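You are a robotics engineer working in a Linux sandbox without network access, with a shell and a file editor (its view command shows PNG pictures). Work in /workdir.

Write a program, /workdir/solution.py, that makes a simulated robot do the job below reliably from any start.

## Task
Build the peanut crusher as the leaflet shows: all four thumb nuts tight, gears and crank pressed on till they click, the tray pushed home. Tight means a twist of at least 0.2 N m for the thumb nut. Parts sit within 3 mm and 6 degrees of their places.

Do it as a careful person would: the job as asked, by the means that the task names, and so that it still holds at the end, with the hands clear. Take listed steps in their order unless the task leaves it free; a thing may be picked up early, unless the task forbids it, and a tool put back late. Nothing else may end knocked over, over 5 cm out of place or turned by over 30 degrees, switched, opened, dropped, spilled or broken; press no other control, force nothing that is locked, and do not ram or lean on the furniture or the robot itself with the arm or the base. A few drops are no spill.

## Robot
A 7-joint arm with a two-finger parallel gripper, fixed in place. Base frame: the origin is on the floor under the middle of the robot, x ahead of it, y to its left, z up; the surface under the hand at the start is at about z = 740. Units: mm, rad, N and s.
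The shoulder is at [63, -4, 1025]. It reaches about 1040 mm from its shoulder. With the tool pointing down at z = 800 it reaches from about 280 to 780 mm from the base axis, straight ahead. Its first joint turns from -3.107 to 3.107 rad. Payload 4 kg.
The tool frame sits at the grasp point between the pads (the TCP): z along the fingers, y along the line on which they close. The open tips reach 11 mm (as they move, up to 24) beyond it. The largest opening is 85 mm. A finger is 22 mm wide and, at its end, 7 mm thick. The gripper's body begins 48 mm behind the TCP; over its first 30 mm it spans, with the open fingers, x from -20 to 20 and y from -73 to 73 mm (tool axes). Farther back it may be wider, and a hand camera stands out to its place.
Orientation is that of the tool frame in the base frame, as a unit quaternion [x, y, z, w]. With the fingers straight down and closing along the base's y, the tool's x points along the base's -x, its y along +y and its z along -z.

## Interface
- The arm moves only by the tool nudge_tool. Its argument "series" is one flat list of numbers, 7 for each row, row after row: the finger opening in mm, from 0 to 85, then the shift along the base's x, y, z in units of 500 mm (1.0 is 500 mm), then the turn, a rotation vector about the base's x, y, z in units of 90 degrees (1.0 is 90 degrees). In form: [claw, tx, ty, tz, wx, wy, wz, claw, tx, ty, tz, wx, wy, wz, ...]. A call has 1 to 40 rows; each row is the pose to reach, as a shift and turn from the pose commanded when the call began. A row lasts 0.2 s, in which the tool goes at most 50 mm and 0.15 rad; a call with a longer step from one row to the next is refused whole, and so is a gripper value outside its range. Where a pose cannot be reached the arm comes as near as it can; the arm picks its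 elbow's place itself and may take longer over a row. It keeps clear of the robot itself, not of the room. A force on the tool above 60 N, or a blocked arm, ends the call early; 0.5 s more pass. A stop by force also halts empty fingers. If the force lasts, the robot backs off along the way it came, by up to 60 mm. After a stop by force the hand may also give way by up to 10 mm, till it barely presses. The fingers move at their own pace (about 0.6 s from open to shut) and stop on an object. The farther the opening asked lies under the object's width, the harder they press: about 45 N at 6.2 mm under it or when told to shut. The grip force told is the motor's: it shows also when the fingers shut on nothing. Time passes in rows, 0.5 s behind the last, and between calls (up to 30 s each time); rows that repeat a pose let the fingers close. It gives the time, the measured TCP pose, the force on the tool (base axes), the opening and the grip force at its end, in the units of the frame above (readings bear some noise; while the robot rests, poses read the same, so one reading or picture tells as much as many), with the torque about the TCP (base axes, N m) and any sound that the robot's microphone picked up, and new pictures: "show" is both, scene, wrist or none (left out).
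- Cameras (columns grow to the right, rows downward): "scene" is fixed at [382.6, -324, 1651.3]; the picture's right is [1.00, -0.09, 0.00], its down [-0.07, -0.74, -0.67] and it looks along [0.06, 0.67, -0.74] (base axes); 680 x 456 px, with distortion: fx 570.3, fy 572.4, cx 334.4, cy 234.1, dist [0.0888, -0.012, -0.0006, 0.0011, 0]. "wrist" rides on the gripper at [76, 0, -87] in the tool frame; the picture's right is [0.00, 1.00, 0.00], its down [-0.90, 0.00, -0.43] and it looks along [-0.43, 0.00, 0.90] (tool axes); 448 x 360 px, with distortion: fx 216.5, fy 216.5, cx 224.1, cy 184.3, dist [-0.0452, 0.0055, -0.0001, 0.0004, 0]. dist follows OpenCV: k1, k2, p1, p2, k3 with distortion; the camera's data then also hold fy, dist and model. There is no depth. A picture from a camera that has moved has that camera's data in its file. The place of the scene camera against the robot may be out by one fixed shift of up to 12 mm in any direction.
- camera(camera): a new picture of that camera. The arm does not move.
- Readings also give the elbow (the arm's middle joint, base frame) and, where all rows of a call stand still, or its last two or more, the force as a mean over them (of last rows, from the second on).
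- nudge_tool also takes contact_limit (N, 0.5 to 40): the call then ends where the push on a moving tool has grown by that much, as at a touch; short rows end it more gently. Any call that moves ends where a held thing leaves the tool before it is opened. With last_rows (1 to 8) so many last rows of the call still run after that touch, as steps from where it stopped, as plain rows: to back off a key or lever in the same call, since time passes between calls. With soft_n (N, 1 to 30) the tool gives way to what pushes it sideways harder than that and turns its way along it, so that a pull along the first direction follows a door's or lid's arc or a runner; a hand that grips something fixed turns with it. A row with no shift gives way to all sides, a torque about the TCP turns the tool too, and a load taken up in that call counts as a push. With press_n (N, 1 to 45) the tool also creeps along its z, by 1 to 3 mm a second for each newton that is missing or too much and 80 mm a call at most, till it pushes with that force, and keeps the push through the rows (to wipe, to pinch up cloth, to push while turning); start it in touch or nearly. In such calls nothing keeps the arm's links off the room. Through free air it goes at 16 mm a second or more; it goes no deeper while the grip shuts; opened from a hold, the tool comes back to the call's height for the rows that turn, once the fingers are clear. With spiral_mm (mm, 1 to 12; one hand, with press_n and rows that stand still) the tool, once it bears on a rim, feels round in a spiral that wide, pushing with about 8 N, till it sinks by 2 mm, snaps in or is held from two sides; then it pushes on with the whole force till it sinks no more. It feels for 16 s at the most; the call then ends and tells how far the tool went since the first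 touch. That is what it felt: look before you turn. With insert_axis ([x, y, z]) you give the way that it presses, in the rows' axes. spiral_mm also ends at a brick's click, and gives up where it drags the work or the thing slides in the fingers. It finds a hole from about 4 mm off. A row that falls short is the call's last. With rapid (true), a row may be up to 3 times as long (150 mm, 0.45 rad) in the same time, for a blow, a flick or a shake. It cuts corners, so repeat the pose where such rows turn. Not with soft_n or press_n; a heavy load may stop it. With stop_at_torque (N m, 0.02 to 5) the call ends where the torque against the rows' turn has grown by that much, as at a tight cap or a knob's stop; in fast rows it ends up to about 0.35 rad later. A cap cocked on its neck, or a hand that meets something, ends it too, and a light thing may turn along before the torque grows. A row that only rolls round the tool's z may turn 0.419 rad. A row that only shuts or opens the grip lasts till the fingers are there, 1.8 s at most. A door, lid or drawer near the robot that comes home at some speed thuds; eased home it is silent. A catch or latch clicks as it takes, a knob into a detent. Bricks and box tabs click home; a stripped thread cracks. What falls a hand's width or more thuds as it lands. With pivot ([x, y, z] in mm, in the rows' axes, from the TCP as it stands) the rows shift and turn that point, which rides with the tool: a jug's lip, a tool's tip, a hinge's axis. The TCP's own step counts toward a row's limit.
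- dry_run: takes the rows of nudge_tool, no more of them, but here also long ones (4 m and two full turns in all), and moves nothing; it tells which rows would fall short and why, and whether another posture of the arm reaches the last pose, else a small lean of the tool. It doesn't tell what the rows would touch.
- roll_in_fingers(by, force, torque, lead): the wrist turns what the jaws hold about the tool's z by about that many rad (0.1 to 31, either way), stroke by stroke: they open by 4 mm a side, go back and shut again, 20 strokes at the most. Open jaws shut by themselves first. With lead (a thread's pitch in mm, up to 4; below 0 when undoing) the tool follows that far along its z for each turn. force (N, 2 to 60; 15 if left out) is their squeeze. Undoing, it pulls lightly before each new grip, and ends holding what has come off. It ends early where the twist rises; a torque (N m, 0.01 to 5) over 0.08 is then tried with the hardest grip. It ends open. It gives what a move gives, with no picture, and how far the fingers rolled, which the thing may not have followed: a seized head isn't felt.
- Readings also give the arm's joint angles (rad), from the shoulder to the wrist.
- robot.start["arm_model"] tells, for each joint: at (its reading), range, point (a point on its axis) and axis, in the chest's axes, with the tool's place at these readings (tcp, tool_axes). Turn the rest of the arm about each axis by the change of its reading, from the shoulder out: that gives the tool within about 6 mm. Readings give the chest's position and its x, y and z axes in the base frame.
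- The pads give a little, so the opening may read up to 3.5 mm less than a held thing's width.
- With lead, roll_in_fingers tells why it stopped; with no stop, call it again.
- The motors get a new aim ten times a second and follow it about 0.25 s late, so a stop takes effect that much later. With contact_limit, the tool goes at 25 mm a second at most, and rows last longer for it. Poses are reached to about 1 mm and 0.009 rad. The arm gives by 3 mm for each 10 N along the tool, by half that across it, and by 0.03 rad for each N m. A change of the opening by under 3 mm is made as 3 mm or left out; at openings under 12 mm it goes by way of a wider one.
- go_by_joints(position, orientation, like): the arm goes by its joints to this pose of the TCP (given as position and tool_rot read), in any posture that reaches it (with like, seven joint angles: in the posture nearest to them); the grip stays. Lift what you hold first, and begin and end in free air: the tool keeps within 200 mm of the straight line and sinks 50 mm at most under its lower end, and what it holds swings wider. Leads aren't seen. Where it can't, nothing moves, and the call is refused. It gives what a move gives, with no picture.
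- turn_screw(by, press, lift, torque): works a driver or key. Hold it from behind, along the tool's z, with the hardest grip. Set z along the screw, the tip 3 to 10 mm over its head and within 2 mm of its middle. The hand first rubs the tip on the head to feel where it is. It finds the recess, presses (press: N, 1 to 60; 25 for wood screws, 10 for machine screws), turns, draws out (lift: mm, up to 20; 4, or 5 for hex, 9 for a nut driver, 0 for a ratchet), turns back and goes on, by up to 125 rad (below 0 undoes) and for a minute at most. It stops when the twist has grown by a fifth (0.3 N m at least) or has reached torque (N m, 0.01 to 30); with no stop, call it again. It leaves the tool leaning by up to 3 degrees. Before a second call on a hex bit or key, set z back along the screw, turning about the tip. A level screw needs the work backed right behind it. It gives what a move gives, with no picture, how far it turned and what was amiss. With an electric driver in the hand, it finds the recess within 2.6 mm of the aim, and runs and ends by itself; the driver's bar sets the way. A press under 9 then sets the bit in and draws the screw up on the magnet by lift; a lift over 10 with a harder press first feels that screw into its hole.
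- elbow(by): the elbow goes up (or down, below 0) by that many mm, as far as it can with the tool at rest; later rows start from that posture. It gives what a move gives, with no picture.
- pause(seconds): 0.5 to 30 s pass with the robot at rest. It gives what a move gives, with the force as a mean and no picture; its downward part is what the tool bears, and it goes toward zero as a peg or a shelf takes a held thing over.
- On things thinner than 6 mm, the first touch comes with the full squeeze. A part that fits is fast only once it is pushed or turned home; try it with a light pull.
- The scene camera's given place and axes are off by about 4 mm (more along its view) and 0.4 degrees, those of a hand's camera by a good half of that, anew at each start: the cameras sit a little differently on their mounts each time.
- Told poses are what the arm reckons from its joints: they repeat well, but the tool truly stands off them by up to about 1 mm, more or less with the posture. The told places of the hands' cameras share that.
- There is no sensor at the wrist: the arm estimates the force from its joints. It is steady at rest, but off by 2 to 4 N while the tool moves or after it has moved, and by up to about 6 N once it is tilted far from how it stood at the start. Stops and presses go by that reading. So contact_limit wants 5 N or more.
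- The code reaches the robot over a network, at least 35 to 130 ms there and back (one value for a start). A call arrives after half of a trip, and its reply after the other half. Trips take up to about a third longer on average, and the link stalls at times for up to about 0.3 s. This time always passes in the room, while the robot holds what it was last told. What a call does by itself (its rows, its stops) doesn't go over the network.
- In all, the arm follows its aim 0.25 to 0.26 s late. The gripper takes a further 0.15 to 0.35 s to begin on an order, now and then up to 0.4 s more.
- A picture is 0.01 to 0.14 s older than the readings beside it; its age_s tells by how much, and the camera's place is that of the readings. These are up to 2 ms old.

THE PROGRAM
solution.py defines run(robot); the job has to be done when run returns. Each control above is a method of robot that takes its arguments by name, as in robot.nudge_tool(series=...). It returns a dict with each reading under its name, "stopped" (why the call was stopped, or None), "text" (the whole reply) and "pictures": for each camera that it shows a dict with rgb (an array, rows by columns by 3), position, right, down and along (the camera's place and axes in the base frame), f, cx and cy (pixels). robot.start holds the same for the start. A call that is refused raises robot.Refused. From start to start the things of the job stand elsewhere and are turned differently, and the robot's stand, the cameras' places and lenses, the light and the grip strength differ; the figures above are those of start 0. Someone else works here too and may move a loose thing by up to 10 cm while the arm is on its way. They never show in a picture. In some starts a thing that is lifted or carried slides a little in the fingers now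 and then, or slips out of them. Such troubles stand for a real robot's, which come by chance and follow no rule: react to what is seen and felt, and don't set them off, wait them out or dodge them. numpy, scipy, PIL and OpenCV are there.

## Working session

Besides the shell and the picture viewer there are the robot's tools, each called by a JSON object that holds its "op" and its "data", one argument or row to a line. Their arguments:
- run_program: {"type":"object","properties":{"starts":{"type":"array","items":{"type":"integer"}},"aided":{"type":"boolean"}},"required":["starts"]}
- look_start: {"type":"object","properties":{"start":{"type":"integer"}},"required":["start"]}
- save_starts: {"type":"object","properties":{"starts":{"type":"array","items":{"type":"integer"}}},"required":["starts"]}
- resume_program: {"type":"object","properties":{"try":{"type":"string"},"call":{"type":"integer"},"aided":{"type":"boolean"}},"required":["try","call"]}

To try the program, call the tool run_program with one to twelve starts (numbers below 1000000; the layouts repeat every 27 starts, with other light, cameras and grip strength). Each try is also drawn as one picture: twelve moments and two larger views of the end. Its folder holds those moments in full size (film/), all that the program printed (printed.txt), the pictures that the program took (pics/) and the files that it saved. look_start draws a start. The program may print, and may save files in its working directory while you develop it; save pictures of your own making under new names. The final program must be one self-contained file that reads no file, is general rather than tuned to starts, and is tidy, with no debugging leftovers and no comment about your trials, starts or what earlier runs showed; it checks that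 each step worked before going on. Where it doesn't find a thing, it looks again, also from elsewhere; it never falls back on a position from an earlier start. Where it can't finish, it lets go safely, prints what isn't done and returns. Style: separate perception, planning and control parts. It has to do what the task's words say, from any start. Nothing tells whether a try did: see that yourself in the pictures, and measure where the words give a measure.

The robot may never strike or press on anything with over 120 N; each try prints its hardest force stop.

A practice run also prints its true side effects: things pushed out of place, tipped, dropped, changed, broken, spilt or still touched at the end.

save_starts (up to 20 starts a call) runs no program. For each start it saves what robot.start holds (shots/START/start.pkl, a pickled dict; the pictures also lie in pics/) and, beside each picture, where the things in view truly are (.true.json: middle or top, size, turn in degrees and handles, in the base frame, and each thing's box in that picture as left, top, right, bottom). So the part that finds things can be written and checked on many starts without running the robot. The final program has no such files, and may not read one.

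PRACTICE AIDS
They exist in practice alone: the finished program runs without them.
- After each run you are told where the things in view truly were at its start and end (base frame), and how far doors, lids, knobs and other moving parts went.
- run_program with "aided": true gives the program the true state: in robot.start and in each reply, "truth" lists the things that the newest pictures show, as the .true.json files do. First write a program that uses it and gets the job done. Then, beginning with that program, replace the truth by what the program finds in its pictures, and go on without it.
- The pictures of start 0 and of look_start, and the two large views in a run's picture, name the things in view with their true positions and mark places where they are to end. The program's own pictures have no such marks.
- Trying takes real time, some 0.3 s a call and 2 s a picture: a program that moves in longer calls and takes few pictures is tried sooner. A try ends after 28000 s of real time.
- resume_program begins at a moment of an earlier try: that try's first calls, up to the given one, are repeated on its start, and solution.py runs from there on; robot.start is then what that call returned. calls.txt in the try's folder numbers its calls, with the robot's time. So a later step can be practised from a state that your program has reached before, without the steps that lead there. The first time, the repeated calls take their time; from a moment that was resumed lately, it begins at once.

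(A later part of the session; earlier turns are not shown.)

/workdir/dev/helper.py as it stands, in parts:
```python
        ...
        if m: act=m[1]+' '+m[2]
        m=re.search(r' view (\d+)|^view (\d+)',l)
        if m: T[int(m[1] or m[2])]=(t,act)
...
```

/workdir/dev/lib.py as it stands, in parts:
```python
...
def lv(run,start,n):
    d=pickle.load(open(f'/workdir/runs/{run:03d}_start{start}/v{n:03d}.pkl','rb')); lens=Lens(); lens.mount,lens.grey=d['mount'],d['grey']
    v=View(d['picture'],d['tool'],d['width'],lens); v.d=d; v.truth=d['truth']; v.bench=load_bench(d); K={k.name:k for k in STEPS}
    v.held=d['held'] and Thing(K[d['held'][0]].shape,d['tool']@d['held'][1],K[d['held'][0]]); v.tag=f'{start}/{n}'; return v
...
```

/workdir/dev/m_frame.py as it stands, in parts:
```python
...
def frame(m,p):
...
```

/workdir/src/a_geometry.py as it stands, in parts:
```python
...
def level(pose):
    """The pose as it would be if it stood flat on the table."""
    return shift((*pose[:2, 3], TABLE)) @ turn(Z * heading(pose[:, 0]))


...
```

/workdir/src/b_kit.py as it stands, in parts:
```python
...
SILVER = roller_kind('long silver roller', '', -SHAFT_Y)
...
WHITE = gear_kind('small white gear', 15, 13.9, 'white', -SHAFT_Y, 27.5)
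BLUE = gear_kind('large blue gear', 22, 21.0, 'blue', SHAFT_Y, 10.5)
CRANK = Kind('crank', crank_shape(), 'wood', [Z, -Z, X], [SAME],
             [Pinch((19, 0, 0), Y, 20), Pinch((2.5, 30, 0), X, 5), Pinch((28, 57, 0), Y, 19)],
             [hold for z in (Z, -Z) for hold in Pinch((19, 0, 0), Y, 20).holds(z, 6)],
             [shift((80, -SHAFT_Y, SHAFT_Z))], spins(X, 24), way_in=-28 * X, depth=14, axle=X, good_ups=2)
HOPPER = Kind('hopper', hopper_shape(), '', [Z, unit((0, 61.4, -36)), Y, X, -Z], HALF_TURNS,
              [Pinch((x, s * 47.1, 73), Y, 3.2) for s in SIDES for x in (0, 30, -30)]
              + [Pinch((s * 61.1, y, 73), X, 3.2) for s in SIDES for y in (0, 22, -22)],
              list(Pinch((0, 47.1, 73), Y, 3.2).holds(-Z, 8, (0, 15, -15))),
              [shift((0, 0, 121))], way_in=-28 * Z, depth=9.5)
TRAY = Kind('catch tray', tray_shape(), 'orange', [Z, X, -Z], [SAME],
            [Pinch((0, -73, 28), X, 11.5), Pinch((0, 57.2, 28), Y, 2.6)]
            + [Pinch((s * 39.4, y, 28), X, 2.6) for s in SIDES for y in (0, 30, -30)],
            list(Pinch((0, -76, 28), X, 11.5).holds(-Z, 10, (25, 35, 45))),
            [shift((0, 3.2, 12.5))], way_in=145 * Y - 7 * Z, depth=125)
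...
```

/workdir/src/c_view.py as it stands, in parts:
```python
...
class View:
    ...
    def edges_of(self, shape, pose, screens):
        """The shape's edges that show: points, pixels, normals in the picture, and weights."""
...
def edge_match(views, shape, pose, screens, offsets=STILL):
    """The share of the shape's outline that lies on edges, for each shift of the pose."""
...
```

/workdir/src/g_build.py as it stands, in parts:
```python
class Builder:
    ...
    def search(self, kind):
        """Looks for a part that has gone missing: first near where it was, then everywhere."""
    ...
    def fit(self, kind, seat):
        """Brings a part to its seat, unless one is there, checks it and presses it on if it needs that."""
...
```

```bash
cd /workdir && cat src/g_build*; cat dev/suffix.py; cat dev/lib.py; cat dev/sm.sh dev/lg.sh dev/ed.py
```

```text
class Builder:
    """Carries out the leaflet's steps, and keeps the bench up to date with what it sees and does."""

    def __init__(self, robot):
        self.arm = Arm(robot)
        scene = camera_pose(robot.start['pictures']['scene'])
        self.bench = Bench(scene[:3, 3] + scene[:3, 2] * (TABLE - scene[2, 3]) / scene[2, 2])
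        self.held = None       # the part in the hand, in the tool's axes
        self.source = None     # the stance in which it was picked up
        self.last_seen = {}    # for each kind, where a part of it went missing
        self.done = []

    @property
    def planner(self):
        return Planner(self.bench.things, self.bench.fence, self.arm.joints)

    # ---- Moving about

    def check_load(self):
        if self.held and (self.arm.width < 0.5 * self.source.hold.width or 'left the tool' in self.arm.stopped):
            self.last_seen[self.held.kind], self.held = self.arm.tool[:3, 3], None
            raise Setback('a part slipped out of the fingers')

    def go(self, *poses, **options):
        self.arm.move(*poses, **options)
        self.check_load()
        if not near(self.arm.tool, poses[-1], 8, 0.06):
            raise Setback('the arm did not get through')

    def travel(self, goal, joints, opening=None):
        """Goes to a pose and posture over everything in between."""
        arm, load = self.arm, [self.held] if self.held else []
        if opening and not load and abs(opening - arm.opening) > 2:
            arm.grip(opening)
        if near(arm.tool, goal, 25, 0.3) and abs(joints - arm.joints).max() < 0.6:
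            return self.go(goal)
        by_rows = load and is_gentle(arm.joints, joints)
        floor = TABLE + 205 * (FRAME in self.last_seen)
        poses, steps, lifts = route(self.bench, arm.tool, arm.joints, goal, joints, arm.opening, load,
                                    18 if by_rows else 40, floor)
        if lifts[0] > 3:
            self.go(poses[0])
        if by_rows:
            self.go(*poses[1:])
        else:
            stops = hops(steps, lifts)
            for at, to in zip(stops, stops[1:]):
                if not arm.swing(poses[to], steps[to]):
                    self.go(*poses[at + 1:to + 1])
                self.check_load()
                if arm.stopped:
                    raise Setback('the arm was stopped on its way')
        if not near(arm.tool, goal, 3, 0.02):
            self.go(goal)

    def back_off(self, distance=HOVER):
        self.arm.move(within_reach(self.arm.tool @ shift(-distance * Z)), step=20)

    # ---- Looking

    def look_from(self, pose):
        joints = easiest_posture([pose], self.arm.joints, 0.05)[0]
        self.travel(pose, nearest_posture(pose, self.arm.joints) if joints is None else joints[0], 85)
        return self.arm.look()

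    def look_at(self, point, distance, sides):
        """Views of a point, each with the camera's heading turned by one of the sides."""
        views = []
        for side in sides:
            stance = self.planner.viewpoint(point, distance, self.arm.mount, heading(point - SHOULDER) + side)
            if stance:
                self.travel(stance.tool, stance.start_joints, 85)
                views.append(self.arm.look())
        return views

    def look_round(self, offsets=(32, 14, -4, -22, -40, -56), reach=450):
        azimuths = heading(self.bench.centre - SHOULDER) + np.array(offsets) * DEG
        if heading(self.arm.tool[:3, 3] - SHOULDER) < azimuths.mean():
            azimuths = azimuths[::-1]
        return [self.look_from(survey_pose(azimuth, reach, self.arm.mount)) for azimuth in azimuths]

    def look_again(self):
        """Further views of the whole table, from other places each time."""
        for reach, offsets in ((560, (23, 5, -13, -31, -48)), (360, (36, 18, 0, -18, -36, -54)),
                               (520, (30, 15, 0, -15, -30, -45, -58))):
            yield self.look_round(offsets, reach)

    def survey(self):
        """Finds the frame, calibrates the camera on it, and finds all parts."""
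        bench, views, more = self.bench, self.look_round(), self.look_again()

        def look_more(what):
            found = next(more, None)
            if not found:
                raise Impasse(f"can't find {what}")
            views.extend(found)

        learn_grey(views, bench.centre)
        bench.things = []
        while not (frames := find_parts(views, bench, FRAME, 1)):
            look_more('the frame')
        bench.frame, bench.things = frames[0], frames
        bench.things = frames + find_leaflet(views, bench)
        over = shift((*bench.frame.centre[:2], TABLE + 180)) @ turn(Z * heading(bench.frame.centre - SHOULDER))
        if not learn_mount([self.look_from(over @ turn(Z * side) @ turn(X * np.pi))
                            for side in (2.3, 0.8, -0.8, -2.3)], bench.frame):
            self.arm.lens.mount = SAME
            raise Setback('the views of the frame do not agree')
        bench.things = [bench.frame]
        while not take_stock(views, bench):
            look_more('all parts')
        bench.mark_out()

    def search(self, kind):
        """Looks for a part that has gone missing: first near where it was, then everywhere."""
        bench, spot = self.bench, np.array([*self.last_seen[kind][:2], TABLE])
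        self.arm.move(within_reach(shift(max(TABLE + 170 - self.arm.tool[2, 3], 0) * Z) @ self.arm.tool))
        rounds = chain(map(lambda sides: self.look_at(spot, 330, sides), ((1.5, -1.5), (0, 2.7))),
                       self.look_again())
        views = []
        for more in rounds:
            views += more
            for part in find_parts(views, bench, kind, 2, spot):
                close = self.look_at(part.centre, 130 + 1.5 * kind.shape.radius, (1.2, -1.2))
                quality, part.pose = locate(close, kind.shape, part.centre, 16, bench.things, kind.ups,
                                            bench.floor(kind, part.centre))
                if quality > SURE:
                    bench.things.append(part)
                    del self.last_seen[kind]
                    return
        raise Impasse(f"can't find a {kind.name}")

    def lose(self, thing, why):
        self.bench.things.remove(thing)
        self.last_seen[thing.kind] = thing.centre
        raise Setback(f'the {thing.kind.name} {why}')

    def follow_frame(self, view):
        """Brings the frame's pose up to date from a view."""
        screens = [Thing(self.held.shape, view.hand.pose @ self.held.pose)] if self.held else []
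        pose = track_frame(view, self.bench, screens)
        if pose is None:
            self.last_seen[FRAME] = self.bench.frame.centre
            raise Setback('the frame is not where it was')
        self.bench.place_frame(pose)

    def search_frame(self):
        bench, views = self.bench, []
        self.back_off()
        for more in chain([self.look_at(bench.frame.centre, 330, (1.5, -1.5))], self.look_again()):
            views += more
            quality, pose = locate(views, bench.crusher, bench.frame.centre, 120, [])
            if quality > LIKELY:
                bench.place_frame(pose)
                del self.last_seen[FRAME]
                return
        raise Impasse("can't find the frame")

    # ---- Handling parts

    def approach(self, thing, plan):
        """Hovers over a thing, sees where it lies, and returns the move as planned from there."""
        move = plan()
        for _ in range(4):
            if not move or move.blockers:
                raise Setback(f'the {thing.kind.name} is out of reach')
            self.travel(move.pick.hover, move.pick.hover_joints, move.pick.opening)
            pose = sight(self.arm.look(), thing, self.bench.others(thing), 25)
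            if pose is None:
                self.lose(thing, 'is not where it was')
            thing.pose, before = pose, thing.centre
            move = plan()
            if move and not move.blockers and norm(thing.centre - before) < 12 \
                    and near(self.arm.tool, move.pick.hover, 20, 0.3):
                return move
        raise Setback(f"can't settle on a way to take the {thing.kind.name}")

    def close_on(self, thing, stance):
        """Brings the open fingers round a thing and shuts them; tells whether they have it."""
        arm, width = self.arm, stance.hold.width
        if abs(stance.opening - arm.opening) > 2:
            arm.grip(stance.opening)
        arm.move(stance.hover, stance.tool @ shift(-30 * Z))
        arm.move(stance.tool, step=8, contact_limit=10)
        if near(arm.tool, stance.tool, 2.5, 0.03):
            arm.grip(width - SQUEEZE)
            if -2.5 < arm.width - width < 2:
                return True
            arm.grip(stance.opening)
        self.back_off()
        return False

    def take(self, thing, plan):
        """Picks a part up; returns the move that it was picked up for."""
        arm, move = self.arm, self.approach(thing, plan)
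        if not self.close_on(thing, move.pick):
            self.lose(thing, 'was missed')
        grip = inv(move.pick.hold.tool)
        aside = (inv(arm.tool) @ move.pick.tool)[:3, 3] * (1, 0, 1)
        self.held, self.source = Thing(thing.shape, shift(aside) @ grip, thing.kind), move.pick
        self.bench.things.remove(thing)
        self.go(move.pick.start, step=15)
        return move

    def follow_grip(self, view):
        """Brings the part's pose in the hand up to date from a view; tells whether the view shows it."""
        pose = track_grip(view, self.held.shape, self.held.pose)
        if pose is not None:
            self.held.pose = pose
        return pose is not None

    def release(self, stance, seat=None):
        """Lets go of the part and draws the hand back."""
        part = Thing(self.held.shape, self.arm.tool @ self.held.pose, self.held.kind)
        if seat is not None:
            part.seat = nearest_seat(part, self.bench.frame.pose, seat)
        self.held = None
        self.arm.grip(stance.opening)
        self.bench.things.append(part)
        self.back_off()
        return part

    def put_down(self, stance):
        """Lays the part on the table where the stance would put it."""
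        pose = stance.tool @ inv(stance.hold.tool)
        self.travel(stance.start, stance.start_joints)
        self.follow_grip(self.arm.look())
        goal = pose @ inv(self.held.pose)
        self.arm.move(shift(-DOWN) @ goal, shift(-4 * Z) @ goal, step=5, contact_limit=6)
        self.check_load()
        part = self.release(stance)
        part.pose = resting(part.shape, pose, part.centre, apply(pose, part.shape.corners)[:, 2].min())

    def set_aside(self, thing, keep_out=np.zeros((0, 3))):
        """Moves a part to a free place where it is easy to take, after what is in its way."""
        bench = self.bench

        def plan():
            return plan_shift(bench, self.planner, thing, np.vstack([keep_out, lanes(bench.frame.pose)]))

        move = plan()
        if not move:
            raise Impasse(f"can't get hold of a {thing.kind.name}")
        if move.blockers:
            return self.set_aside(first_of(move.blockers), np.vstack([keep_out, round_about(thing)]))
        self.put_down(self.take(thing, plan).place)

    # ---- The leaflet's steps

    def arrange(self):
        """Slides the frame to where the hand can get at all its sides."""
        arm, bench, slack = self.arm, self.bench, 0.14
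        for _ in range(12):
            move = plan_arrangement(bench, arm.joints, slack)
            if not move:
                raise Impasse('there is no room to work on the frame')
            if not move.pick:
                return
            goal = move.place.tool @ inv(move.place.hold.tool)
            if move.blockers:
                self.set_aside(first_of(move.blockers), np.vstack([swept(bench.frame.pose, goal), lanes(goal)]))
                continue
            self.drag(move, goal)
            slack = 0.1
        raise Setback('the frame is not in place')

    def drag(self, move, goal):
        """Slides the frame by a wall. The wall twists the pads apart, so the hand leads by what their width tells."""
        arm, frame, hold = self.arm, self.bench.frame, move.pick.hold
        self.travel(move.pick.hover, move.pick.hover_joints, move.pick.opening)
        self.follow_frame(arm.look())
        tool = level(frame.pose) @ hold.tool
        if not self.close_on(frame, replace(move.pick, tool=tool, hover=tool @ shift(-HOVER * Z))):
            self.last_seen[FRAME] = frame.centre
            raise Setback('the frame was missed')
        lag = 0
        for pose in frame_path(level(frame.pose), goal)[1:] + [goal] * 2:
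            tool = shift(6 * Z) @ pose @ hold.tool
            arm.haul(turn(Z * lag, tool[:3, 3]) @ tool)
            lag = np.sign(turn_between(arm.tool, arm.aim)[2]) * np.clip((arm.width - hold.width) / 25, 0, 0.45)
        arm.haul(shift(-5 * Z) @ arm.aim)
        arm.grip(move.place.opening + 6)
        self.bench.place_frame(level(turn(-Z * lag, arm.tool[:3, 3]) @ arm.tool @ inv(hold.tool)))
        self.back_off()
        self.follow_frame(arm.look())

    def fit(self, kind, seat):
        """Brings a part to its seat, unless one is there, checks it and presses it on if it needs that."""
        if not self.bench.at_seat(kind, seat):
            stance, clicks = self.fetch(kind, seat), self.arm.clicks
            self.insert(stance, seat)
            self.bench.at_seat(kind, seat).clicked = self.arm.clicks > clicks
        part = self.bench.at_seat(kind, seat)
        self.confirm(part)
        if kind in PRESSED and not part.clicked:
            self.press(part)

    def fetch(self, kind, seat):
        """Picks up a part for a seat, after clearing the way; returns the stance at the seat."""
        bench = self.bench

        def plan(thing):
            return self.planner.fitting(thing, level(bench.frame.pose), seat)

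        for _ in range(8):
            loose = [thing for thing in bench.of_kind(kind) if thing.loose]
            move = min(filter(None, map(plan, loose)), key=lambda move: move.cost, default=None)
            if move and not move.blockers:
                return self.take(move.thing, lambda: plan(move.thing)).place
            if move:
                self.set_aside(first_of(move.blockers), round_about(move.thing))
            elif self.planner.place(kind, level(bench.frame.pose), seat, kind.holds):
                self.set_aside(first_of(loose))
            else:
                self.arrange()
        raise Setback(f"can't get at a {kind.name}")

    def aim(self, stance, spot):
        """Looks at frame and part; returns the stance that puts the part, as it is held, at a spot in the frame."""
        view, kind, frame = self.arm.look(), self.held.kind, self.bench.frame
        if not self.follow_grip(view):
            raise Setback(f'the {kind.name} does not show in the fingers')
        self.follow_frame(view)
        hold = Hold(inv(self.held.pose), stance.hold.width)
< truncated lines 325-371 >
..._ in range(10):
            angle, tight = self.arm.screw(31)
            turned += angle
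            if tight and turned < 0.75 * THREAD_TURN:
                self.arm.screw(-min(turned + 0.1, 6.0))
                turned, tight = max(turned - 6, 0), False
            if tight or turned > 2 * THREAD_TURN or angle == 0:
                break
        nut = self.release(stance, seat)
        if not tight:
            self.lose(nut, 'did not take on its stud')

    def press(self, part):
        """Pushes a gear or the crank on with the fingertips, more briskly each time, till it clicks."""
        arm, frame = self.arm, self.bench.frame
        for stroke in (14, 20, 27, 35, 45):
            stance = self.planner.push(part, level(frame.pose))
            if not stance:
                raise Impasse(f"can't press the {part.kind.name} on")
            spot = inv(level(frame.pose)) @ stance.tool
            self.travel(stance.hover, stance.hover_joints, stance.opening)
            self.follow_frame(arm.look())
            inward, clicks = -frame.pose[:3, 0], arm.clicks
            arm.move(shift(-8 * inward) @ frame.pose @ spot)
            arm.move(shift(10 * inward) @ frame.pose @ spot, step=4, contact_limit=6)
            touch = arm.tool
            back = shift(-14 * inward) @ touch
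            arm.move(back)
            arm.rows([shift(stroke * inward) @ touch, back, back], rapid=stroke > 30)
            self.back_off(HOVER - 14)
            self.follow_frame(arm.look())
            part.clicked = arm.clicks > clicks
            if part.clicked:
                break

    def persist(self, step, *arguments):
        """Tries a step till it works, each time after putting things in order."""
        for _ in range(TRIES):
            try:
                if self.held:
                    self.put_down(self.source)
                for kind in list(self.last_seen):
                    self.search_frame() if kind is FRAME else self.search(kind)
                return step(*arguments)
            except Setback as setback:
                print(f'Trying again: {setback}.')
        raise Impasse('a step failed again and again')

    def build(self):
        self.persist(self.survey)
        self.persist(self.arrange)
        for kind in STEPS:
            for seat in kind.seats:
                self.persist(self.fit, kind, seat)
            if kind not in PRESSED or self.bench.of_kind(kind)[0].clicked:
                self.done.append(kind)

    def retire(self):
        """Puts down what the hand holds and takes it clear of the work."""
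        try:
            if self.held:
                self.put_down(self.source)
        except Setback:
            self.arm.grip(self.arm.width + 15)
        self.arm.move(within_reach(shift(max(TABLE + 280 - self.arm.tool[2, 3], 0) * Z) @ self.arm.tool))


def run(robot):
    builder = Builder(robot)
    try:
        builder.build()
    except (Impasse, robot.Refused) as reason:
        print(f'Stopped: {reason}.')
    builder.retire()
    left = ', '.join(kind.name for kind in STEPS if kind not in builder.done)
    print(f'Not done: {left}.' if left else 'The peanut crusher is built.')


# ---- dev
import warnings; warnings.simplefilter("ignore", UserWarning)
import pickle as _pk, time as _tm, traceback as _tb, sys as _sys
_log = None
def _L(*a):
    print(*a, file=_log or _sys.stdout, flush=True)
def _r(x, n=1): return np.round(np.asarray(x, float), n).tolist()
def _ypr(T): return _r(np.r_[T[:3, 3], np.degrees(Rotation.from_matrix(T[:3, :3]).as_euler('ZYX'))])
def _d(x):
    if isinstance(x, Thing): return f'{x.kind.name if x.kind else "fixed"}@{_ypr(x.pose)}'
    if isinstance(x, Kind): return x.name
    if isinstance(x, Stance): return f'St({_ypr(x.tool)} q{_r(x.start_joints)} o{x.opening:.0f} c{x.cost:.1f} b{[_d(b) for b in x.blockers or ()]})'
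    if isinstance(x, Move): return f'Move({_d(x.thing)} {_d(x.pick)} {_d(x.place)})'
    if isinstance(x, np.ndarray) and x.shape == (4, 4): return str(_ypr(x))
    if isinstance(x, np.ndarray): return str(_r(x, 2)) if x.size < 9 else f'arr{x.shape}'
    if isinstance(x, (float, np.floating)): return f'{x:.2f}'
    if isinstance(x, (list, tuple)): return '[' + ', '.join(map(_d, x[:5])) + ']'
    if isinstance(x, View): return f'v{getattr(x, "n", "")}'
    if x is None or isinstance(x, (bool, int, str, np.bool_)): return str(x)
    return '.'
_S = dict(depth=0, calls=0, views=0, builder=None, truth=None)
def _wrap(owner, name, args=True, post=None):
    f = owner[name] if isinstance(owner, dict) else getattr(owner, name)
    def g(*a, **k):
        ind = ' ' * _S['depth']; t = _tm.process_time()
        if args: _L(f'{ind}> {name}', *[s for s in map(_d, a) if s != '.'])
        _S['depth'] += 1
        try: r = f(*a, **k)
        except (Setback, Impasse) as e: _L(f'{ind}! {name} {type(e).__name__} {e}'); raise
        finally: _S['depth'] -= 1
        if r is not None or not args: _L(f'{ind}< {name}', _d(r), f'({_tm.process_time() - t:.1f}s)', post(r, *a) if post else '')
        return r
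    if isinstance(owner, dict): owner[name] = g
    else: setattr(owner, name, g)
def _true(kind, c):
    T = [t for t in _S['truth'] or () if t['name'] == (kind.name if kind is not FRAME else 'crusher frame')]
    if not T: return ''
    t = min(T, key=lambda t: norm(np.array(t['centre']) - c)); return f"TRUE {t['centre']} yaw {t.get('yaw')} err {_r(c - t['centre'])}"
for _n in 'survey search search_frame take put_down set_aside arrange drag fit insert confirm tighten press close_on retire'.split(): _wrap(Builder, _n)
_wrap(Builder, 'aim', False); _wrap(Builder, 'approach', False)
_G = globals()
_wrap(_G, 'sight', False, lambda r, v, t, s, l: '' if r is None else f'q {match([v], t.shape, r, s):.2f} moved {_r(apply(r, t.shape.centre) - t.centre)} ' + _true(t.kind, apply(r, t.shape.centre)))
_wrap(_G, 'track_frame', False, lambda r, v, b, s: '' if r is None else f'q {edge_match([v], b.crusher, r, s)[0]:.2f} ' + _true(FRAME, apply(r, FRAME.shape.centre)))
_wrap(_G, 'track_grip', False, lambda r, v, s, g: '' if r is None else f'q {edge_match([v], s, v.hand.pose @ r, ())[0]:.2f} slid {_r((r - g)[:3, 3], 2)} {_r(turn_between(g, r) / DEG)}')
def _seated(r, v, p, F, s):
    if r is None: return ''
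    pose = fit([v], p.shape, F @ r, s, (1.5, 1.5, 1.5, 0.03, 0.03, 0.03))
    return f'q {edge_match([v], p.shape, pose, s)[0]:.2f} off {_r((inv(F) @ pose - r)[:3, 3])} {_r(turn_between(r, inv(F) @ pose) / DEG)} ' + _true(p.kind, apply(F @ r, p.shape.centre))
_wrap(_G, 'seat_in_view', False, _seated)
for _n in 'plan_arrangement plan_shift find_parts take_stock find_leaflet'.split(): _wrap(_G, _n, False)
_wrap(_G, 'learn_mount', False, lambda r, v, f: f'{_ypr(v[0].lens.mount)} {_d(f)} q {match(v, f.shape, f.pose, ()):.2f}')
def _enc(t): return (t.kind.name if t.kind else 'leaflet' if t.shape is LEAFLET else 'rest', t.pose, t.seat)
_look0 = Arm.look
def _look(self):
    v = _look0(self); v.n = _S['views']; _S['views'] += 1; b = _S['builder']
    _pk.dump(dict(picture=_S['picture'], tool=self.tool, width=self.width, joints=self.joints, mount=self.lens.mount, grey=self.lens.grey, truth=_S['truth'], centre=b.bench.centre,
                  things=[_enc(t) for t in b.bench.things], held=b.held and _enc(b.held), call=_S['calls']), open(f'v{v.n:03d}.pkl', 'wb'))
    _L(' ' * _S['depth'] + f'view {v.n}'); return v
Arm.look = _look
class _Spy:
    def __init__(s, r): s.r = r; s.start = r.start; s.Refused = r.Refused
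    def __getattr__(s, name):
        def call(**k):
            ind = ' ' * _S['depth']
            try: x = getattr(s.r, name)(**k)
            except s.Refused as e: _L(f'{ind}REFUSED {name} {e}'); raise
            _S['calls'] += 1
            if name == 'camera':
                _S['truth'] = x.get('truth'); _S['picture'] = x['pictures'][k['camera']]
                if x.get('heard'): _L(f'{ind}camera HEARD {x["heard"]}')
                return x
            o = {a: b for a, b in k.items() if a not in ('series', 'position', 'orientation', 'like', 'insert_axis')}
            if name == 'nudge_tool':
                R = np.reshape(k['series'], (-1, 7)); goal = _S['builder'].arm.aim[:3, 3] + R[-1, 1:4] * 500; w = f'{len(R)}r o{R[0, 0]:.0f} d{_r(R[-1, 1:4] * 500)} err{_r(x["position"] - goal)}'
            elif name == 'go_by_joints': w = f'JOINTS err{_r(np.subtract(x["position"], k["position"]))} dq{abs(np.subtract(x["joint angles"], k["like"])).max():.2f}'
            else: w = name + str(x.get('fingers rolled', ''))
            _L(f'{ind}#{_S["calls"]} t{x["time"]:.0f} {w} {o or ""} p{x["position"]} F{x["force"]} w{x["gripper_width"]} q{_r(x["joint angles"])}', *([f'HEARD {x["heard"]}'] if x.get('heard') else []),
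               *([f'STOP {x["stopped"][:75]}'] if x.get('stopped') else []), *(['SHORT'] if 'out of reach' in x['text'] else []))
            return x
        return call
_init0 = Builder.__init__
def _init(self, robot): _init0(self, robot); _S['builder'] = self
Builder.__init__ = _init
_run0 = run
def run(robot):
    global _log
    _log = open('log.txt', 'w')
    _pk.dump(robot.start, open('start.pkl', 'wb'))
    try: _run0(_Spy(robot))
    except Exception: _L(_tb.format_exc()); print(_tb.format_exc()[-600:])
    _L('END cpu', _tm.process_time())
import os,glob,pickle,sys,time
os.environ['OMP_NUM_THREADS']=os.environ['OPENBLAS_NUM_THREADS']='1'
for _f in sorted(glob.glob('/workdir/src/[a-z]_*.py')): exec(compile(open(_f).read(),_f,'exec'))
np.set_printoptions(suppress=True,linewidth=200,precision=2)
from PIL import Image
def tool_of(d): return rigid(Rotation.from_quat(d[2]).as_matrix(),d[1])
def loadview(f,w=85,lens=None):
    d=pickle.load(open(f,'rb')); v=View(d[0],tool_of(d),w,lens or Lens()); v.truth=d[3]; return v
def overlay(v,things,screens=(),zoom=2,crop=None,gamma=.75,size=None):
    im=(255*(v.rgb/255)**gamma).astype(np.uint8); P=[v.edges_of(t.shape,t.pose,[s for s in screens if s is not t])[1] for t in things]; o=np.zeros(2)
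    if size:
        A=np.vstack(P) if sum(map(len,P)) else np.array([[0,0],v.size]); lo,hi=A.min(0)-6,A.max(0)+6; zoom=size/max(hi-lo); o=(lo+hi)/2-size/2/zoom; sz=(size,size)
    else: sz=tuple(int(x*zoom) for x in v.size)
    im=cv2.warpAffine(im,np.array([[zoom,0,-zoom*o[0]],[0,zoom,-zoom*o[1]]]),sz,flags=cv2.INTER_CUBIC)
    for p in P:
        for q in p: cv2.circle(im,tuple(int(x) for x in (q-o)*zoom*16),12,(255,0,255),-1,cv2.LINE_AA,4)
    return im
def sheet(ims,cols,out='/tmp/v.png'):
    h=max(i.shape[0] for i in ims); w=max(i.shape[1] for i in ims); M=np.zeros((h*((len(ims)+cols-1)//cols),w*cols,3),np.uint8)
    for k,i in enumerate(ims): M[h*(k//cols):h*(k//cols)+i.shape[0],w*(k%cols):w*(k%cols)+i.shape[1]]=i
    Image.fromarray(M).save(out)
def label(im,t): cv2.putText(im,str(t),(3,12),0,.45,(255,255,0),1,cv2.LINE_AA); return im
KINDS={k.name:k for k in STEPS}; KINDS['crusher frame']=FRAME
def ypr(T): return np.r_[T[:3,3],np.degrees(Rotation.from_matrix(T[:3,:3]).as_euler('ZYX'))]
def load_bench(d):
    if not isinstance(d,dict): d=pickle.load(open(f'/workdir/benches/{d}.pkl','rb'))
    K={k.name:k for k in STEPS+[FRAME]}; b=Bench(d['centre'])
    b.things=[Thing(K[n].shape,p,K[n],s) if n in K else Thing(LEAFLET if n=='leaflet' else ROLLER_REST,p) for n,p,s in d['things']]
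    if b.things: b.frame=b.things[0]
    if len(b.things)>2: b.mark_out()
    return b
def draw(b,extra=(),sc=.42):
    im=np.full((int(1250*sc),int(1150*sc),3),255,np.uint8); px=lambda P:(np.column_stack([P[:,0]+50,850-P[:,1]])*sc).astype(np.int32)
    G=np.array([(x,y,0) for x in range(-50,1100,10) for y in range(-400,850,10)],float)
    for o,c in((b.fence,235),(b.top,215)):
        for p in px(G[within(o,G)]): cv2.circle(im,tuple(map(int,p)),3,(c,c,c),-1)
    C={'green':(0,160,0),'yellow':(220,200,0),'red':(200,0,0),'brass':(170,140,0),'black':(0,0,0),'blue':(0,0,220),'orange':(250,130,0),'wood':(150,100,50),'white':(255,255,255),'':(120,120,120)}
    for t in b.things:
        for so in t.shape.solids: cv2.fillConvexPoly(im,cv2.convexHull(px(apply(t.pose,so.corners))),C[so.colour])
    for t in extra:
        for so in t.shape.solids: cv2.polylines(im,[cv2.convexHull(px(apply(t.pose,so.corners)))],True,(255,0,255))
    cv2.circle(im,tuple(map(int,px(SHOULDER[None])[0])),6,(0,0,0),-1)
    for r in(400,600,800): cv2.circle(im,tuple(map(int,px(SHOULDER[None])[0])),int(r*sc),(150,150,255),1)
    return im
def why_not(planner,frame):
    crusher=[Thing(FRAME.shape,frame,FRAME)]+[Thing(k.shape,frame@s,k,s) for k in STEPS for s in k.seats]; out=[]
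    for k,t in enumerate(crusher[1:],1):
        P=Planner(planner.things+crusher[:k],planner.fence,planner.joints,planner.slack)
        if not P.place(t.kind,frame,t.seat,t.kind.holds): out.append(t.kind.name.split()[-2 if t.kind in ROLLERS+(WHITE,BLUE) else -1])
        elif t.kind in PRESSED and not P.push(t,frame): out.append('push')
    return out
Q0=np.array([0,.6,0,1.4,0,1.1,0])
def lv(run,start,n):
    d=pickle.load(open(f'/workdir/runs/{run:03d}_start{start}/v{n:03d}.pkl','rb')); lens=Lens(); lens.mount,lens.grey=d['mount'],d['grey']
    v=View(d['picture'],d['tool'],d['width'],lens); v.d=d; v.truth=d['truth']; v.bench=load_bench(d); K={k.name:k for k in STEPS}
    v.held=d['held'] and Thing(K[d['held'][0]].shape,d['tool']@d['held'][1],K[d['held'][0]]); v.tag=f'{start}/{n}'; return v
def show(specs,cols=3,zoom=1.0,marks=True):
    ims=[]
    for sp in specs:
        v=lv(*sp); T=v.bench.things+([v.held] if v.held else []); ims.append(label(overlay(v,T if marks else [],T,zoom),v.tag))
    sheet(ims,cols)
#!/bin/bash
# summary of a log without plain motion lines: sm.sh RUN START FROM TO
f=/workdir/runs/$(printf %03d $1)_start$2/log.txt
sed -n "${3:-1},${4:-\$}p" $f | grep -nE "^ *[<>!]|STOP|HEARD|SHORT|REFUSED|Error|view" | grep -vE "view|< approach|< take|< aim|> close_on|> take|> confirm|> insert|close_on True" | sed -E 's/ St\(.*//; s/\.0([],])/\1/g; s/, /,/g; s/-0([],])/0\1/g; s/\([0-9.]+s\)//; s/ q\[[^]]*\]//; s/stopped in row/r/; s/the force on the tool changed by as much as was asked.*/touch/; s/ +/ /g; s/TRUE \[[^]]*\]//' | cut -c1-${5:-170}
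#!/bin/bash
# lg.sh RUN START PATTERN before after [width] : log lines round the first match
f=/workdir/runs/$(printf %03d $1)_start$2/log.txt
grep -n -m${7:-1} -B$4 -A$5 -E "$3" $f | sed -E 's/ St\(.*//; s/\.0([],])/\1/g; s/, /,/g; s/-0([],])/0\1/g' | cut -c1-${6:-190}
import glob
def sub(a,b,n=1):
    F=[f for f in sorted(glob.glob('/workdir/src/*.py')) if a in open(f).read()]
    assert len(F)==1,(F,a); s=open(F[0]).read(); assert n!=1 or s.count(a)==1,('several',a); open(F[0],'w').write(s.replace(a,b))
def cut(a,b,new):
    """replace from the start of a up to the start of b"""
    F=[f for f in sorted(glob.glob('/workdir/src/*.py')) if a in open(f).read()]
    assert len(F)==1,(F,a); s=open(F[0]).read(); i=s.index(a); j=s.index(b,i+1) if b else len(s); open(F[0],'w').write(s[:i]+new+s[j:])
```

```bash
cd /workdir && sed -n 318,376p src/g_build.py; cat dev/m1.py; ls benches; cat dev/mkbench.py
```

```text
    def aim(self, stance, spot):
        """Looks at frame and part; returns the stance that puts the part, as it is held, at a spot in the frame."""
        view, kind, frame = self.arm.look(), self.held.kind, self.bench.frame
        if not self.follow_grip(view):
            raise Setback(f'the {kind.name} does not show in the fingers')
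        self.follow_frame(view)
        hold = Hold(inv(self.held.pose), stance.hold.width)
        if near(self.held.pose, inv(stance.hold.tool), 3.5, 0.09):
            return replace(stance, tool=frame.pose @ spot @ hold.tool)
        stance = self.planner.stance([(frame.pose @ spot, hold, 0)], frame.pose[:3, :3] @ kind.way_in, kind.shape, 0.3)
        if kind is NUT or not stance or stance.blockers:
            raise Setback(f'the {kind.name} has slid in the fingers')
        return stance

    def insert(self, stance, seat):
        arm, frame, kind = self.arm, self.bench.frame, self.held.kind
        spot = inv(level(frame.pose)) @ stance.tool @ inv(stance.hold.tool)
        self.travel(stance.start, stance.start_joints)
        stance = self.aim(stance, spot)
        goal = stance.tool
        way = unit(frame.pose[:3, :3] @ kind.way_in)

        def short():
            self.check_load()
            return (goal - arm.tool)[:3, 3] @ way

        arm.move(shift(-(kind.depth + 4) * way) @ goal, step=15)
        arm.move(shift(3 * way) @ goal, step=4, contact_limit=6 if kind is NUT else 8)
        if kind is NUT and short() < kind.depth + 4:
            return self.tighten(stance, seat)
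        leeway = min(0.4 * kind.depth, 4.5)
        if short() > leeway:
            arm.feel_in(way, 11)
        if short() > leeway:
            self.go(shift(-(kind.depth + 12 - short()) * way) @ arm.tool, step=10)
            raise Setback(f'the {kind.name} does not go in')
        self.release(stance, seat)

    def confirm(self, part):
        """Checks that a part shows at its seat, from where the hand is or else from above."""
        for side in (None, 1.2, -1.2):
            for view in [self.arm.look()] if side is None else self.look_at(part.centre, 200, [side]):
                if view.shows(part.centre[None])[0]:
                    self.follow_frame(view)
                    seat = seat_in_view(view, part, self.bench.frame.pose, self.bench.others(part))
                    if seat is not None:
                        part.seat, part.pose = seat, self.bench.frame.pose @ seat
                        return
        self.lose(part, 'is not at its seat')

    def tighten(self, stance, seat):
        """Turns the nut down its stud; one that binds too early is backed off and started again."""
        turned = 0
        for _ in range(10):
            angle, tight = self.arm.screw(31)
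            turned += angle
            if tight and turned < 0.75 * THREAD_TURN:
                self.arm.screw(-min(turned + 0.1, 6.0))
                turned, tight = max(turned - 6, 0), False
import os,pickle,sys; os.environ['OMP_NUM_THREADS']=os.environ['OPENBLAS_NUM_THREADS']='1'
s=int(sys.argv[1]); os.makedirs(f'/tmp/mock/{s}',exist_ok=True); os.chdir(f'/tmp/mock/{s}')
exec(''.join(open(f).read() for f in sorted(__import__('glob').glob('/workdir/src/[a-z]_*.py'))))
sight=lambda v,t,s,l:t.pose
track_frame=lambda v,b,s:b.frame.pose
track_grip=lambda v,s,g:g
seat_in_view=lambda v,p,f,s:p.seat
def _survey(self):
    d=pickle.load(open(f'/workdir/benches/{s}.pkl','rb')); K={k.name:k for k in STEPS+[FRAME]}; b=self.bench
    b.things=[Thing(K[n].shape,p,K[n]) if n in K else Thing(LEAFLET if n=='leaflet' else ROLLER_REST,p) for n,p,_ in d['things']]; b.frame=b.things[0]; b.mark_out()
Builder.survey=_survey; Builder.confirm=lambda s,p:None
exec(open('/workdir/dev/suffix.py').read().replace("_wrap(_G, 'sight'","0 and _wrap(_G, 'sight'").replace("_wrap(_G, 'track","0 and _wrap(_G, 'track").replace("_wrap(_G, 'seat_in","0 and _wrap(_G, 'seat_in").replace('Arm.look = _look','')); exec(open('/workdir/dev/mockbot.py').read())
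m=Mock(pickle.load(open(f'/workdir/shots/{s}/start.pkl','rb'))); cur={}; hits=[]
_c=Builder.close_on
def close_on(self,t,st): cur['w']=st.hold.width; cur['t']=t; return _c(self,t,st)
Builder.close_on=close_on
_rel=Builder.release
def release(self,*a): cur['w']=0; return _rel(self,*a)
Builder.release=release
_dr=Builder.drag
def drag(self,*a): cur['drag']=1; _dr(self,*a); cur['drag']=cur['w']=0
Builder.drag=drag
_pr=Builder.press
def press(self,p): cur['press']=p; _pr(self,p); cur['press']=None
Builder.press=press
m.hold=lambda:cur.get('w')
def watch(T,why):
    b=_S['builder']; things=[t for t in b.bench.things if not (t is cur.get('t') and cur.get('w')) and t is not cur.get('press') and not(cur.get('drag') and t.kind is FRAME)]
    H=touched(T,m.w,things,0) if why!='touch' else set()
    H={h for h in H if min(sh.distance(apply(inv(T),h.skin)).min() for sh in (hand_shape(round(m.w)),WRIST))<0}
    if b.held and why!='touch':
        P=apply(T,b.held.skin); H|={t for t in things if norm(t.centre-P[0])<400 and t.shape.distance(apply(inv(t.pose),P)).min()<-1}
        if P[:,2].min()<TABLE-1.5: _L('   TABLE HIT')
    for h in H: hits.append((why,h.kind.name if h.kind else 'fixed')); _L('   HIT',why,_d(h),_ypr(T))
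    if not within(b.bench.fence,apply(T,WRIST.corners)).all(): hits.append((why,'fence'))
m.watch=watch
run(m)
import collections; L=open('log.txt').read()
print(s,'t',round(m.t),'calls',_S['calls'],'cpu',round(_tm.process_time()),'aside',L.count('> set_aside'),'drag',L.count('> drag'),'refused',L.count('REFUSED'),'short',L.count('SHORT'),dict(collections.Counter(hits)))
1.pkl
10.pkl
11.pkl
12.pkl
13.pkl
14.pkl
15.pkl
2.pkl
3.pkl
4.pkl
5.pkl
6.pkl
7.pkl
8.pkl
9.pkl
"""mkbench.py RUN : benches from the first view after the survey"""
import sys,glob,pickle
for d in sorted(glob.glob(f'/workdir/runs/{int(sys.argv[1]):03d}_*')):
    s=int(d.split('start')[1])
    for f in sorted(glob.glob(d+'/v*.pkl')):
        v=pickle.load(open(f,'rb'))
        if len(v['things'])>=19:
            pickle.dump(dict(centre=v['centre'],things=v['things']),open(f'/workdir/benches/{s%27}.pkl','wb')); print(s%27,len(v['things']),end='; '); break
```

```bash
cd /workdir && ls runs | tail -30 | tr '\n' ' '; echo; for f in runs/02[3-8]_*/log.txt; do n=$(grep -c "slipped" $f); if [ $n -gt 0 ]; then echo "== $f"; grep -n -B3 -m3 -E "left the tool" $f | grep -E "#[0-9]+" | sed -E 's/ q\[[^]]*\]//; s/\.0([],])/\1/g; s/, /,/g' | cut -c1-200; fi; done
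```

```text
023_start116 023_start117 024_start113 024_start114 024_start115 024_start116 024_start117 025_start118 025_start119 025_start120 025_start121 025_start122 025_start123 026_start118 026_start120 026_start124 026_start125 026_start126 026_start127 027_start118 027_start124 027_start125 027_start126 027_start127 028_start128 028_start129 028_start130 028_start131 028_start132 028_start133 
== runs/024_start114/log.txt
121-   #70 t126 2r o39 d[-0.6,0.2,0] err[-0,0.4,-0.1] {'contact_limit': 10} p[208.3,310.5,768.4] F[-1.8,0.2,4] w39.8
122-   #71 t128 4r o14 d[0,0,0] err[0,0,0]  p[208.3,310.5,768.4] F[-1.6,0.4,4.1] w21.1
124:  #72 t130 4r o14 d[0,-0.4,30.1] err[-0.1,-0.3,-0.1]  p[208.2,309.8,798.4] F[-1.8,1.4,1.5] w11.3 STOP stopped in row 4: the held thing left the tool; the commanded pose is now t
== runs/025_start119/log.txt
210- #124 t233 3r o14 d[-0,0.2,30.3] err[0.1,0.4,0.4]  p[437.6,-209.5,924] F[0,-1,-0.2] w20.9
211- #125 t236 14r o14 d[221.4,272.6,-74.3] err[0.2,0.6,-0.3]  p[659.1,63.4,849] F[0,-0.9,-0.1] w20.9
212: #126 t238 14r o14 d[-16.2,371.8,-48.8] err[39.1,-213.3,28.2]  p[681.9,221.4,828.7] F[0,-0.4,0.5] w10.8 STOP stopped in row 6: the held thing left the tool; the commanded pose is now t
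== runs/027_start126/log.txt
389-  #219 t579 3r o17 d[0.1,0,29.9] err[-0,-0.5,0]  p[559.8,121.2,798.2] F[2.6,0.5,-0.6] w24.5
392:  #220 t582 18r o17 d[-107.1,-451.7,122.8] err[105.4,192.3,-62.2]  p[558.1,-137.8,858.7] F[0.7,-0.1,1.6] w17.6 STOP stopped in row 10: the held thing left the tool; the commanded pose is now 
423-  #241 t633 4r o17 d[0.1,0.1,30.1] err[0.3,-0.2,0.5]  p[569.5,-90.2,799] F[1.3,-1.2,-0.7] w24.5
426:  #242 t635 12r o17 d[-116.6,-240,124.3] err[69,96.6,-28.5]  p[521.7,-233.5,894.4] F[1.3,0.6,0] w17.6 STOP stopped in row 7: the held thing left the tool; the commanded pose is now t
== runs/028_start129/log.txt
927-    #502 t1645 5r o20 d[-0.1,0.2,-29.9] err[-0.1,-0.1,0.3] {'contact_limit': 10} p[710.8,-13.7,783.1] F[-1,2.3,-0.1] w20.0
928-    #503 t1647 4r o0 d[0,0,0] err[-0.1,-0.2,0.2]  p[710.8,-13.8,783.1] F[-1.3,2.3,0] w2.8
930:   #504 t1648 3r o0 d[0,0.1,29.9] err[-0.6,0.2,0.2]  p[710.3,-13.4,813] F[-1,1.3,0.3] w0.0 STOP stopped in row 3: the held thing left the tool; the commanded pose is now t
1028-    #552 t1747 5r o20 d[-0.1,-0.1,-30] err[-0.3,0.3,-0.2] {'contact_limit': 10} p[708.9,-13.8,782.5] F[-0.6,0.9,1.7] w20.0
1029-    #553 t1749 4r o0 d[0,0,0] err[-0,-0.1,-0.2]  p[709.1,-14.2,782.5] F[-1.7,2.8,0.9] w2.8
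1031:   #554 t1750 4r o0 d[0.1,-0,30.1] err[0,-0.3,-0.1]  p[709.2,-14.4,812.6] F[-0.8,0.8,-0.2] w0.0 STOP stopped in row 4: the held thing left the tool; the commanded pose is now t
== runs/028_start131/log.txt
84-  #52 t114 2r o14 d[-0.3,-0.5,8] err[-0.2,-0.2,0.2]  p[434.5,527.9,807.1] F[0.7,-1.9,-0.2] w21.3
85:  #53 t116 17r o14 d[191.6,-363.4,113.7] err[-88.3,242.9,-77.8]  p[538,407.6,842.8] F[0.2,0.1,0.3] w14.3 STOP stopped in row 6: the held thing left the tool; the commanded pose is now t
== runs/028_start132/log.txt
151-  #85 t167 3r o14 d[0.1,-0.1,30] err[-0.1,-0.1,-0]  p[166,364,798.6] F[-0.3,-1.6,-0.8] w20.9
154:  #86 t169 22r o14 d[459.9,-261.9,121.7] err[-350.4,269.9,-107.5]  p[275.6,372.1,812.8] F[-1.9,-0.1,1.1] w10.4 STOP stopped in row 5: the held thing left the tool; the commanded pose is now t
684-  #389 t1483 3r o4 d[-0.1,-0.1,29.9] err[-0.2,-0.1,-0]  p[781,12,815] F[-0.4,0.3,-0.8] w11.9
687:  #390 t1484 4r o4 d[-0.1,-0.1,73.9] err[-1,-0.1,0.4]  p[780,11.9,889.3] F[-1.4,0.9,0.3] w4.0 STOP stopped in row 4: the held thing left the tool; the commanded pose is now t
```

```bash
cd /workdir/dev && python3 mkbench.py 27; python3 mkbench.py 28; python3 mkbench.py 26; echo; cat > tf.py <<'EOF'
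exec(open('lib.py').read())
import re
for start in (128,129,130,133):
    L=open(f'/workdir/runs/028_start{start}/log.txt').read().split('\n')
    n=None; out=[]
    for l in L:
        m=re.search(r'view (\d+)',l)
        if m: n=int(m.group(1))
        if '< track_frame' in l: out.append(n)
    for n in out:
        v=lv(28,start,n); b=v.bench; S=[v.held] if v.held else []
        if not (v.held and v.held.kind in (HOPPER,TRAY,CRANK,BLUE,WHITE,SILVER)) : continue
        sh=b.crusher
        a=v.edges_of(sh,b.frame.pose,S)[3].sum(); c=v.edges_of(sh,b.frame.pose,[])[3].sum()
        p=fit([v],sh,level(b.frame.pose),S,(8,8,.5,.002,.002,.1),reaches=(6,5,4,3,3,2,2,1.5,1.5))
        print(start,n,v.held.kind.name,round(a),round(c),'q0 %.2f q %.2f'%(edge_match([v],sh,b.frame.pose,S)[0],edge_match([v],sh,p,S)[0]),(p-b.frame.pose)[:3,3])
EOF
python3 tf.py
```

```text
10 19; 16 20; 17 20; 18 20; 19 20; 20 20; 21 20; 22 20; 23 20; 24 20; 25 20; 10 19; 
128 30 long silver roller 2036 2723 q0 0.50 q 0.62 [-1.43  0.09  0.72]
128 51 small white gear 1813 2082 q0 0.65 q 0.74 [-0.07 -0.69 -0.9 ]
128 58 large blue gear 1496 1910 q0 0.66 q 0.67 [-0.57 -0.1  -0.08]
128 63 crank 2093 2093 q0 0.30 q 0.34 [0.31 0.15 1.18]
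128 68 hopper 1241 2775 q0 0.63 q 0.65 [ 0.18 -0.29  0.24]
128 73 catch tray 17 121 q0 0.07 q 0.06 [-2.54  2.81 -0.08]
129 28 long silver roller 2000 2697 q0 0.56 q 0.63 [-1.16  1.    0.9 ]
129 51 small white gear 1738 2077 q0 0.68 q 0.72 [-0.6   0.63  0.14]
129 58 large blue gear 1443 1841 q0 0.66 q 0.69 [-0.06  0.11  0.  ]
129 63 crank 620 717 q0 0.38 q 0.43 [0.21 0.66 0.1 ]
129 66 hopper 557 1798 q0 0.49 q 0.51 [-1.18 -1.23  0.13]
130 30 long silver roller 1989 2693 q0 0.62 q 0.65 [-0.62 -0.04  0.8 ]
130 58 small white gear 1827 2099 q0 0.69 q 0.74 [-0.02 -0.76  0.45]
130 63 large blue gear 1433 1876 q0 0.68 q 0.70 [-0.93 -0.34 -0.1 ]
130 70 crank 2080 2080 q0 0.28 q 0.33 [ 1.03  0.27 -0.23]
130 75 hopper 2167 3287 q0 0.56 q 0.58 [ 0.21  0.14 -0.18]
130 78 catch tray 0 69 q0 0.00 q 0.00 [ 0.    0.   -0.22]
130 81 catch tray 0 67 q0 0.00 q 0.00 [ 0.    0.   -0.22]
133 26 long silver roller 1957 2702 q0 0.51 q 0.55 [-0.19  0.31  0.83]
133 49 small white gear 2095 2277 q0 0.65 q 0.65 [-0.62 -0.16 -0.11]
133 54 large blue gear 1957 2262 q0 0.55 q 0.60 [0.78 0.05 0.11]
133 71 crank 558 647 q0 0.32 q 0.47 [ 1.22 -0.16  0.36]
133 76 hopper 1193 2764 q0 0.50 q 0.51 [-0.73 -0.47 -0.48]
133 81 catch tray 0 69 q0 0.00 q 0.00 [ 0.    0.   -0.07]
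```

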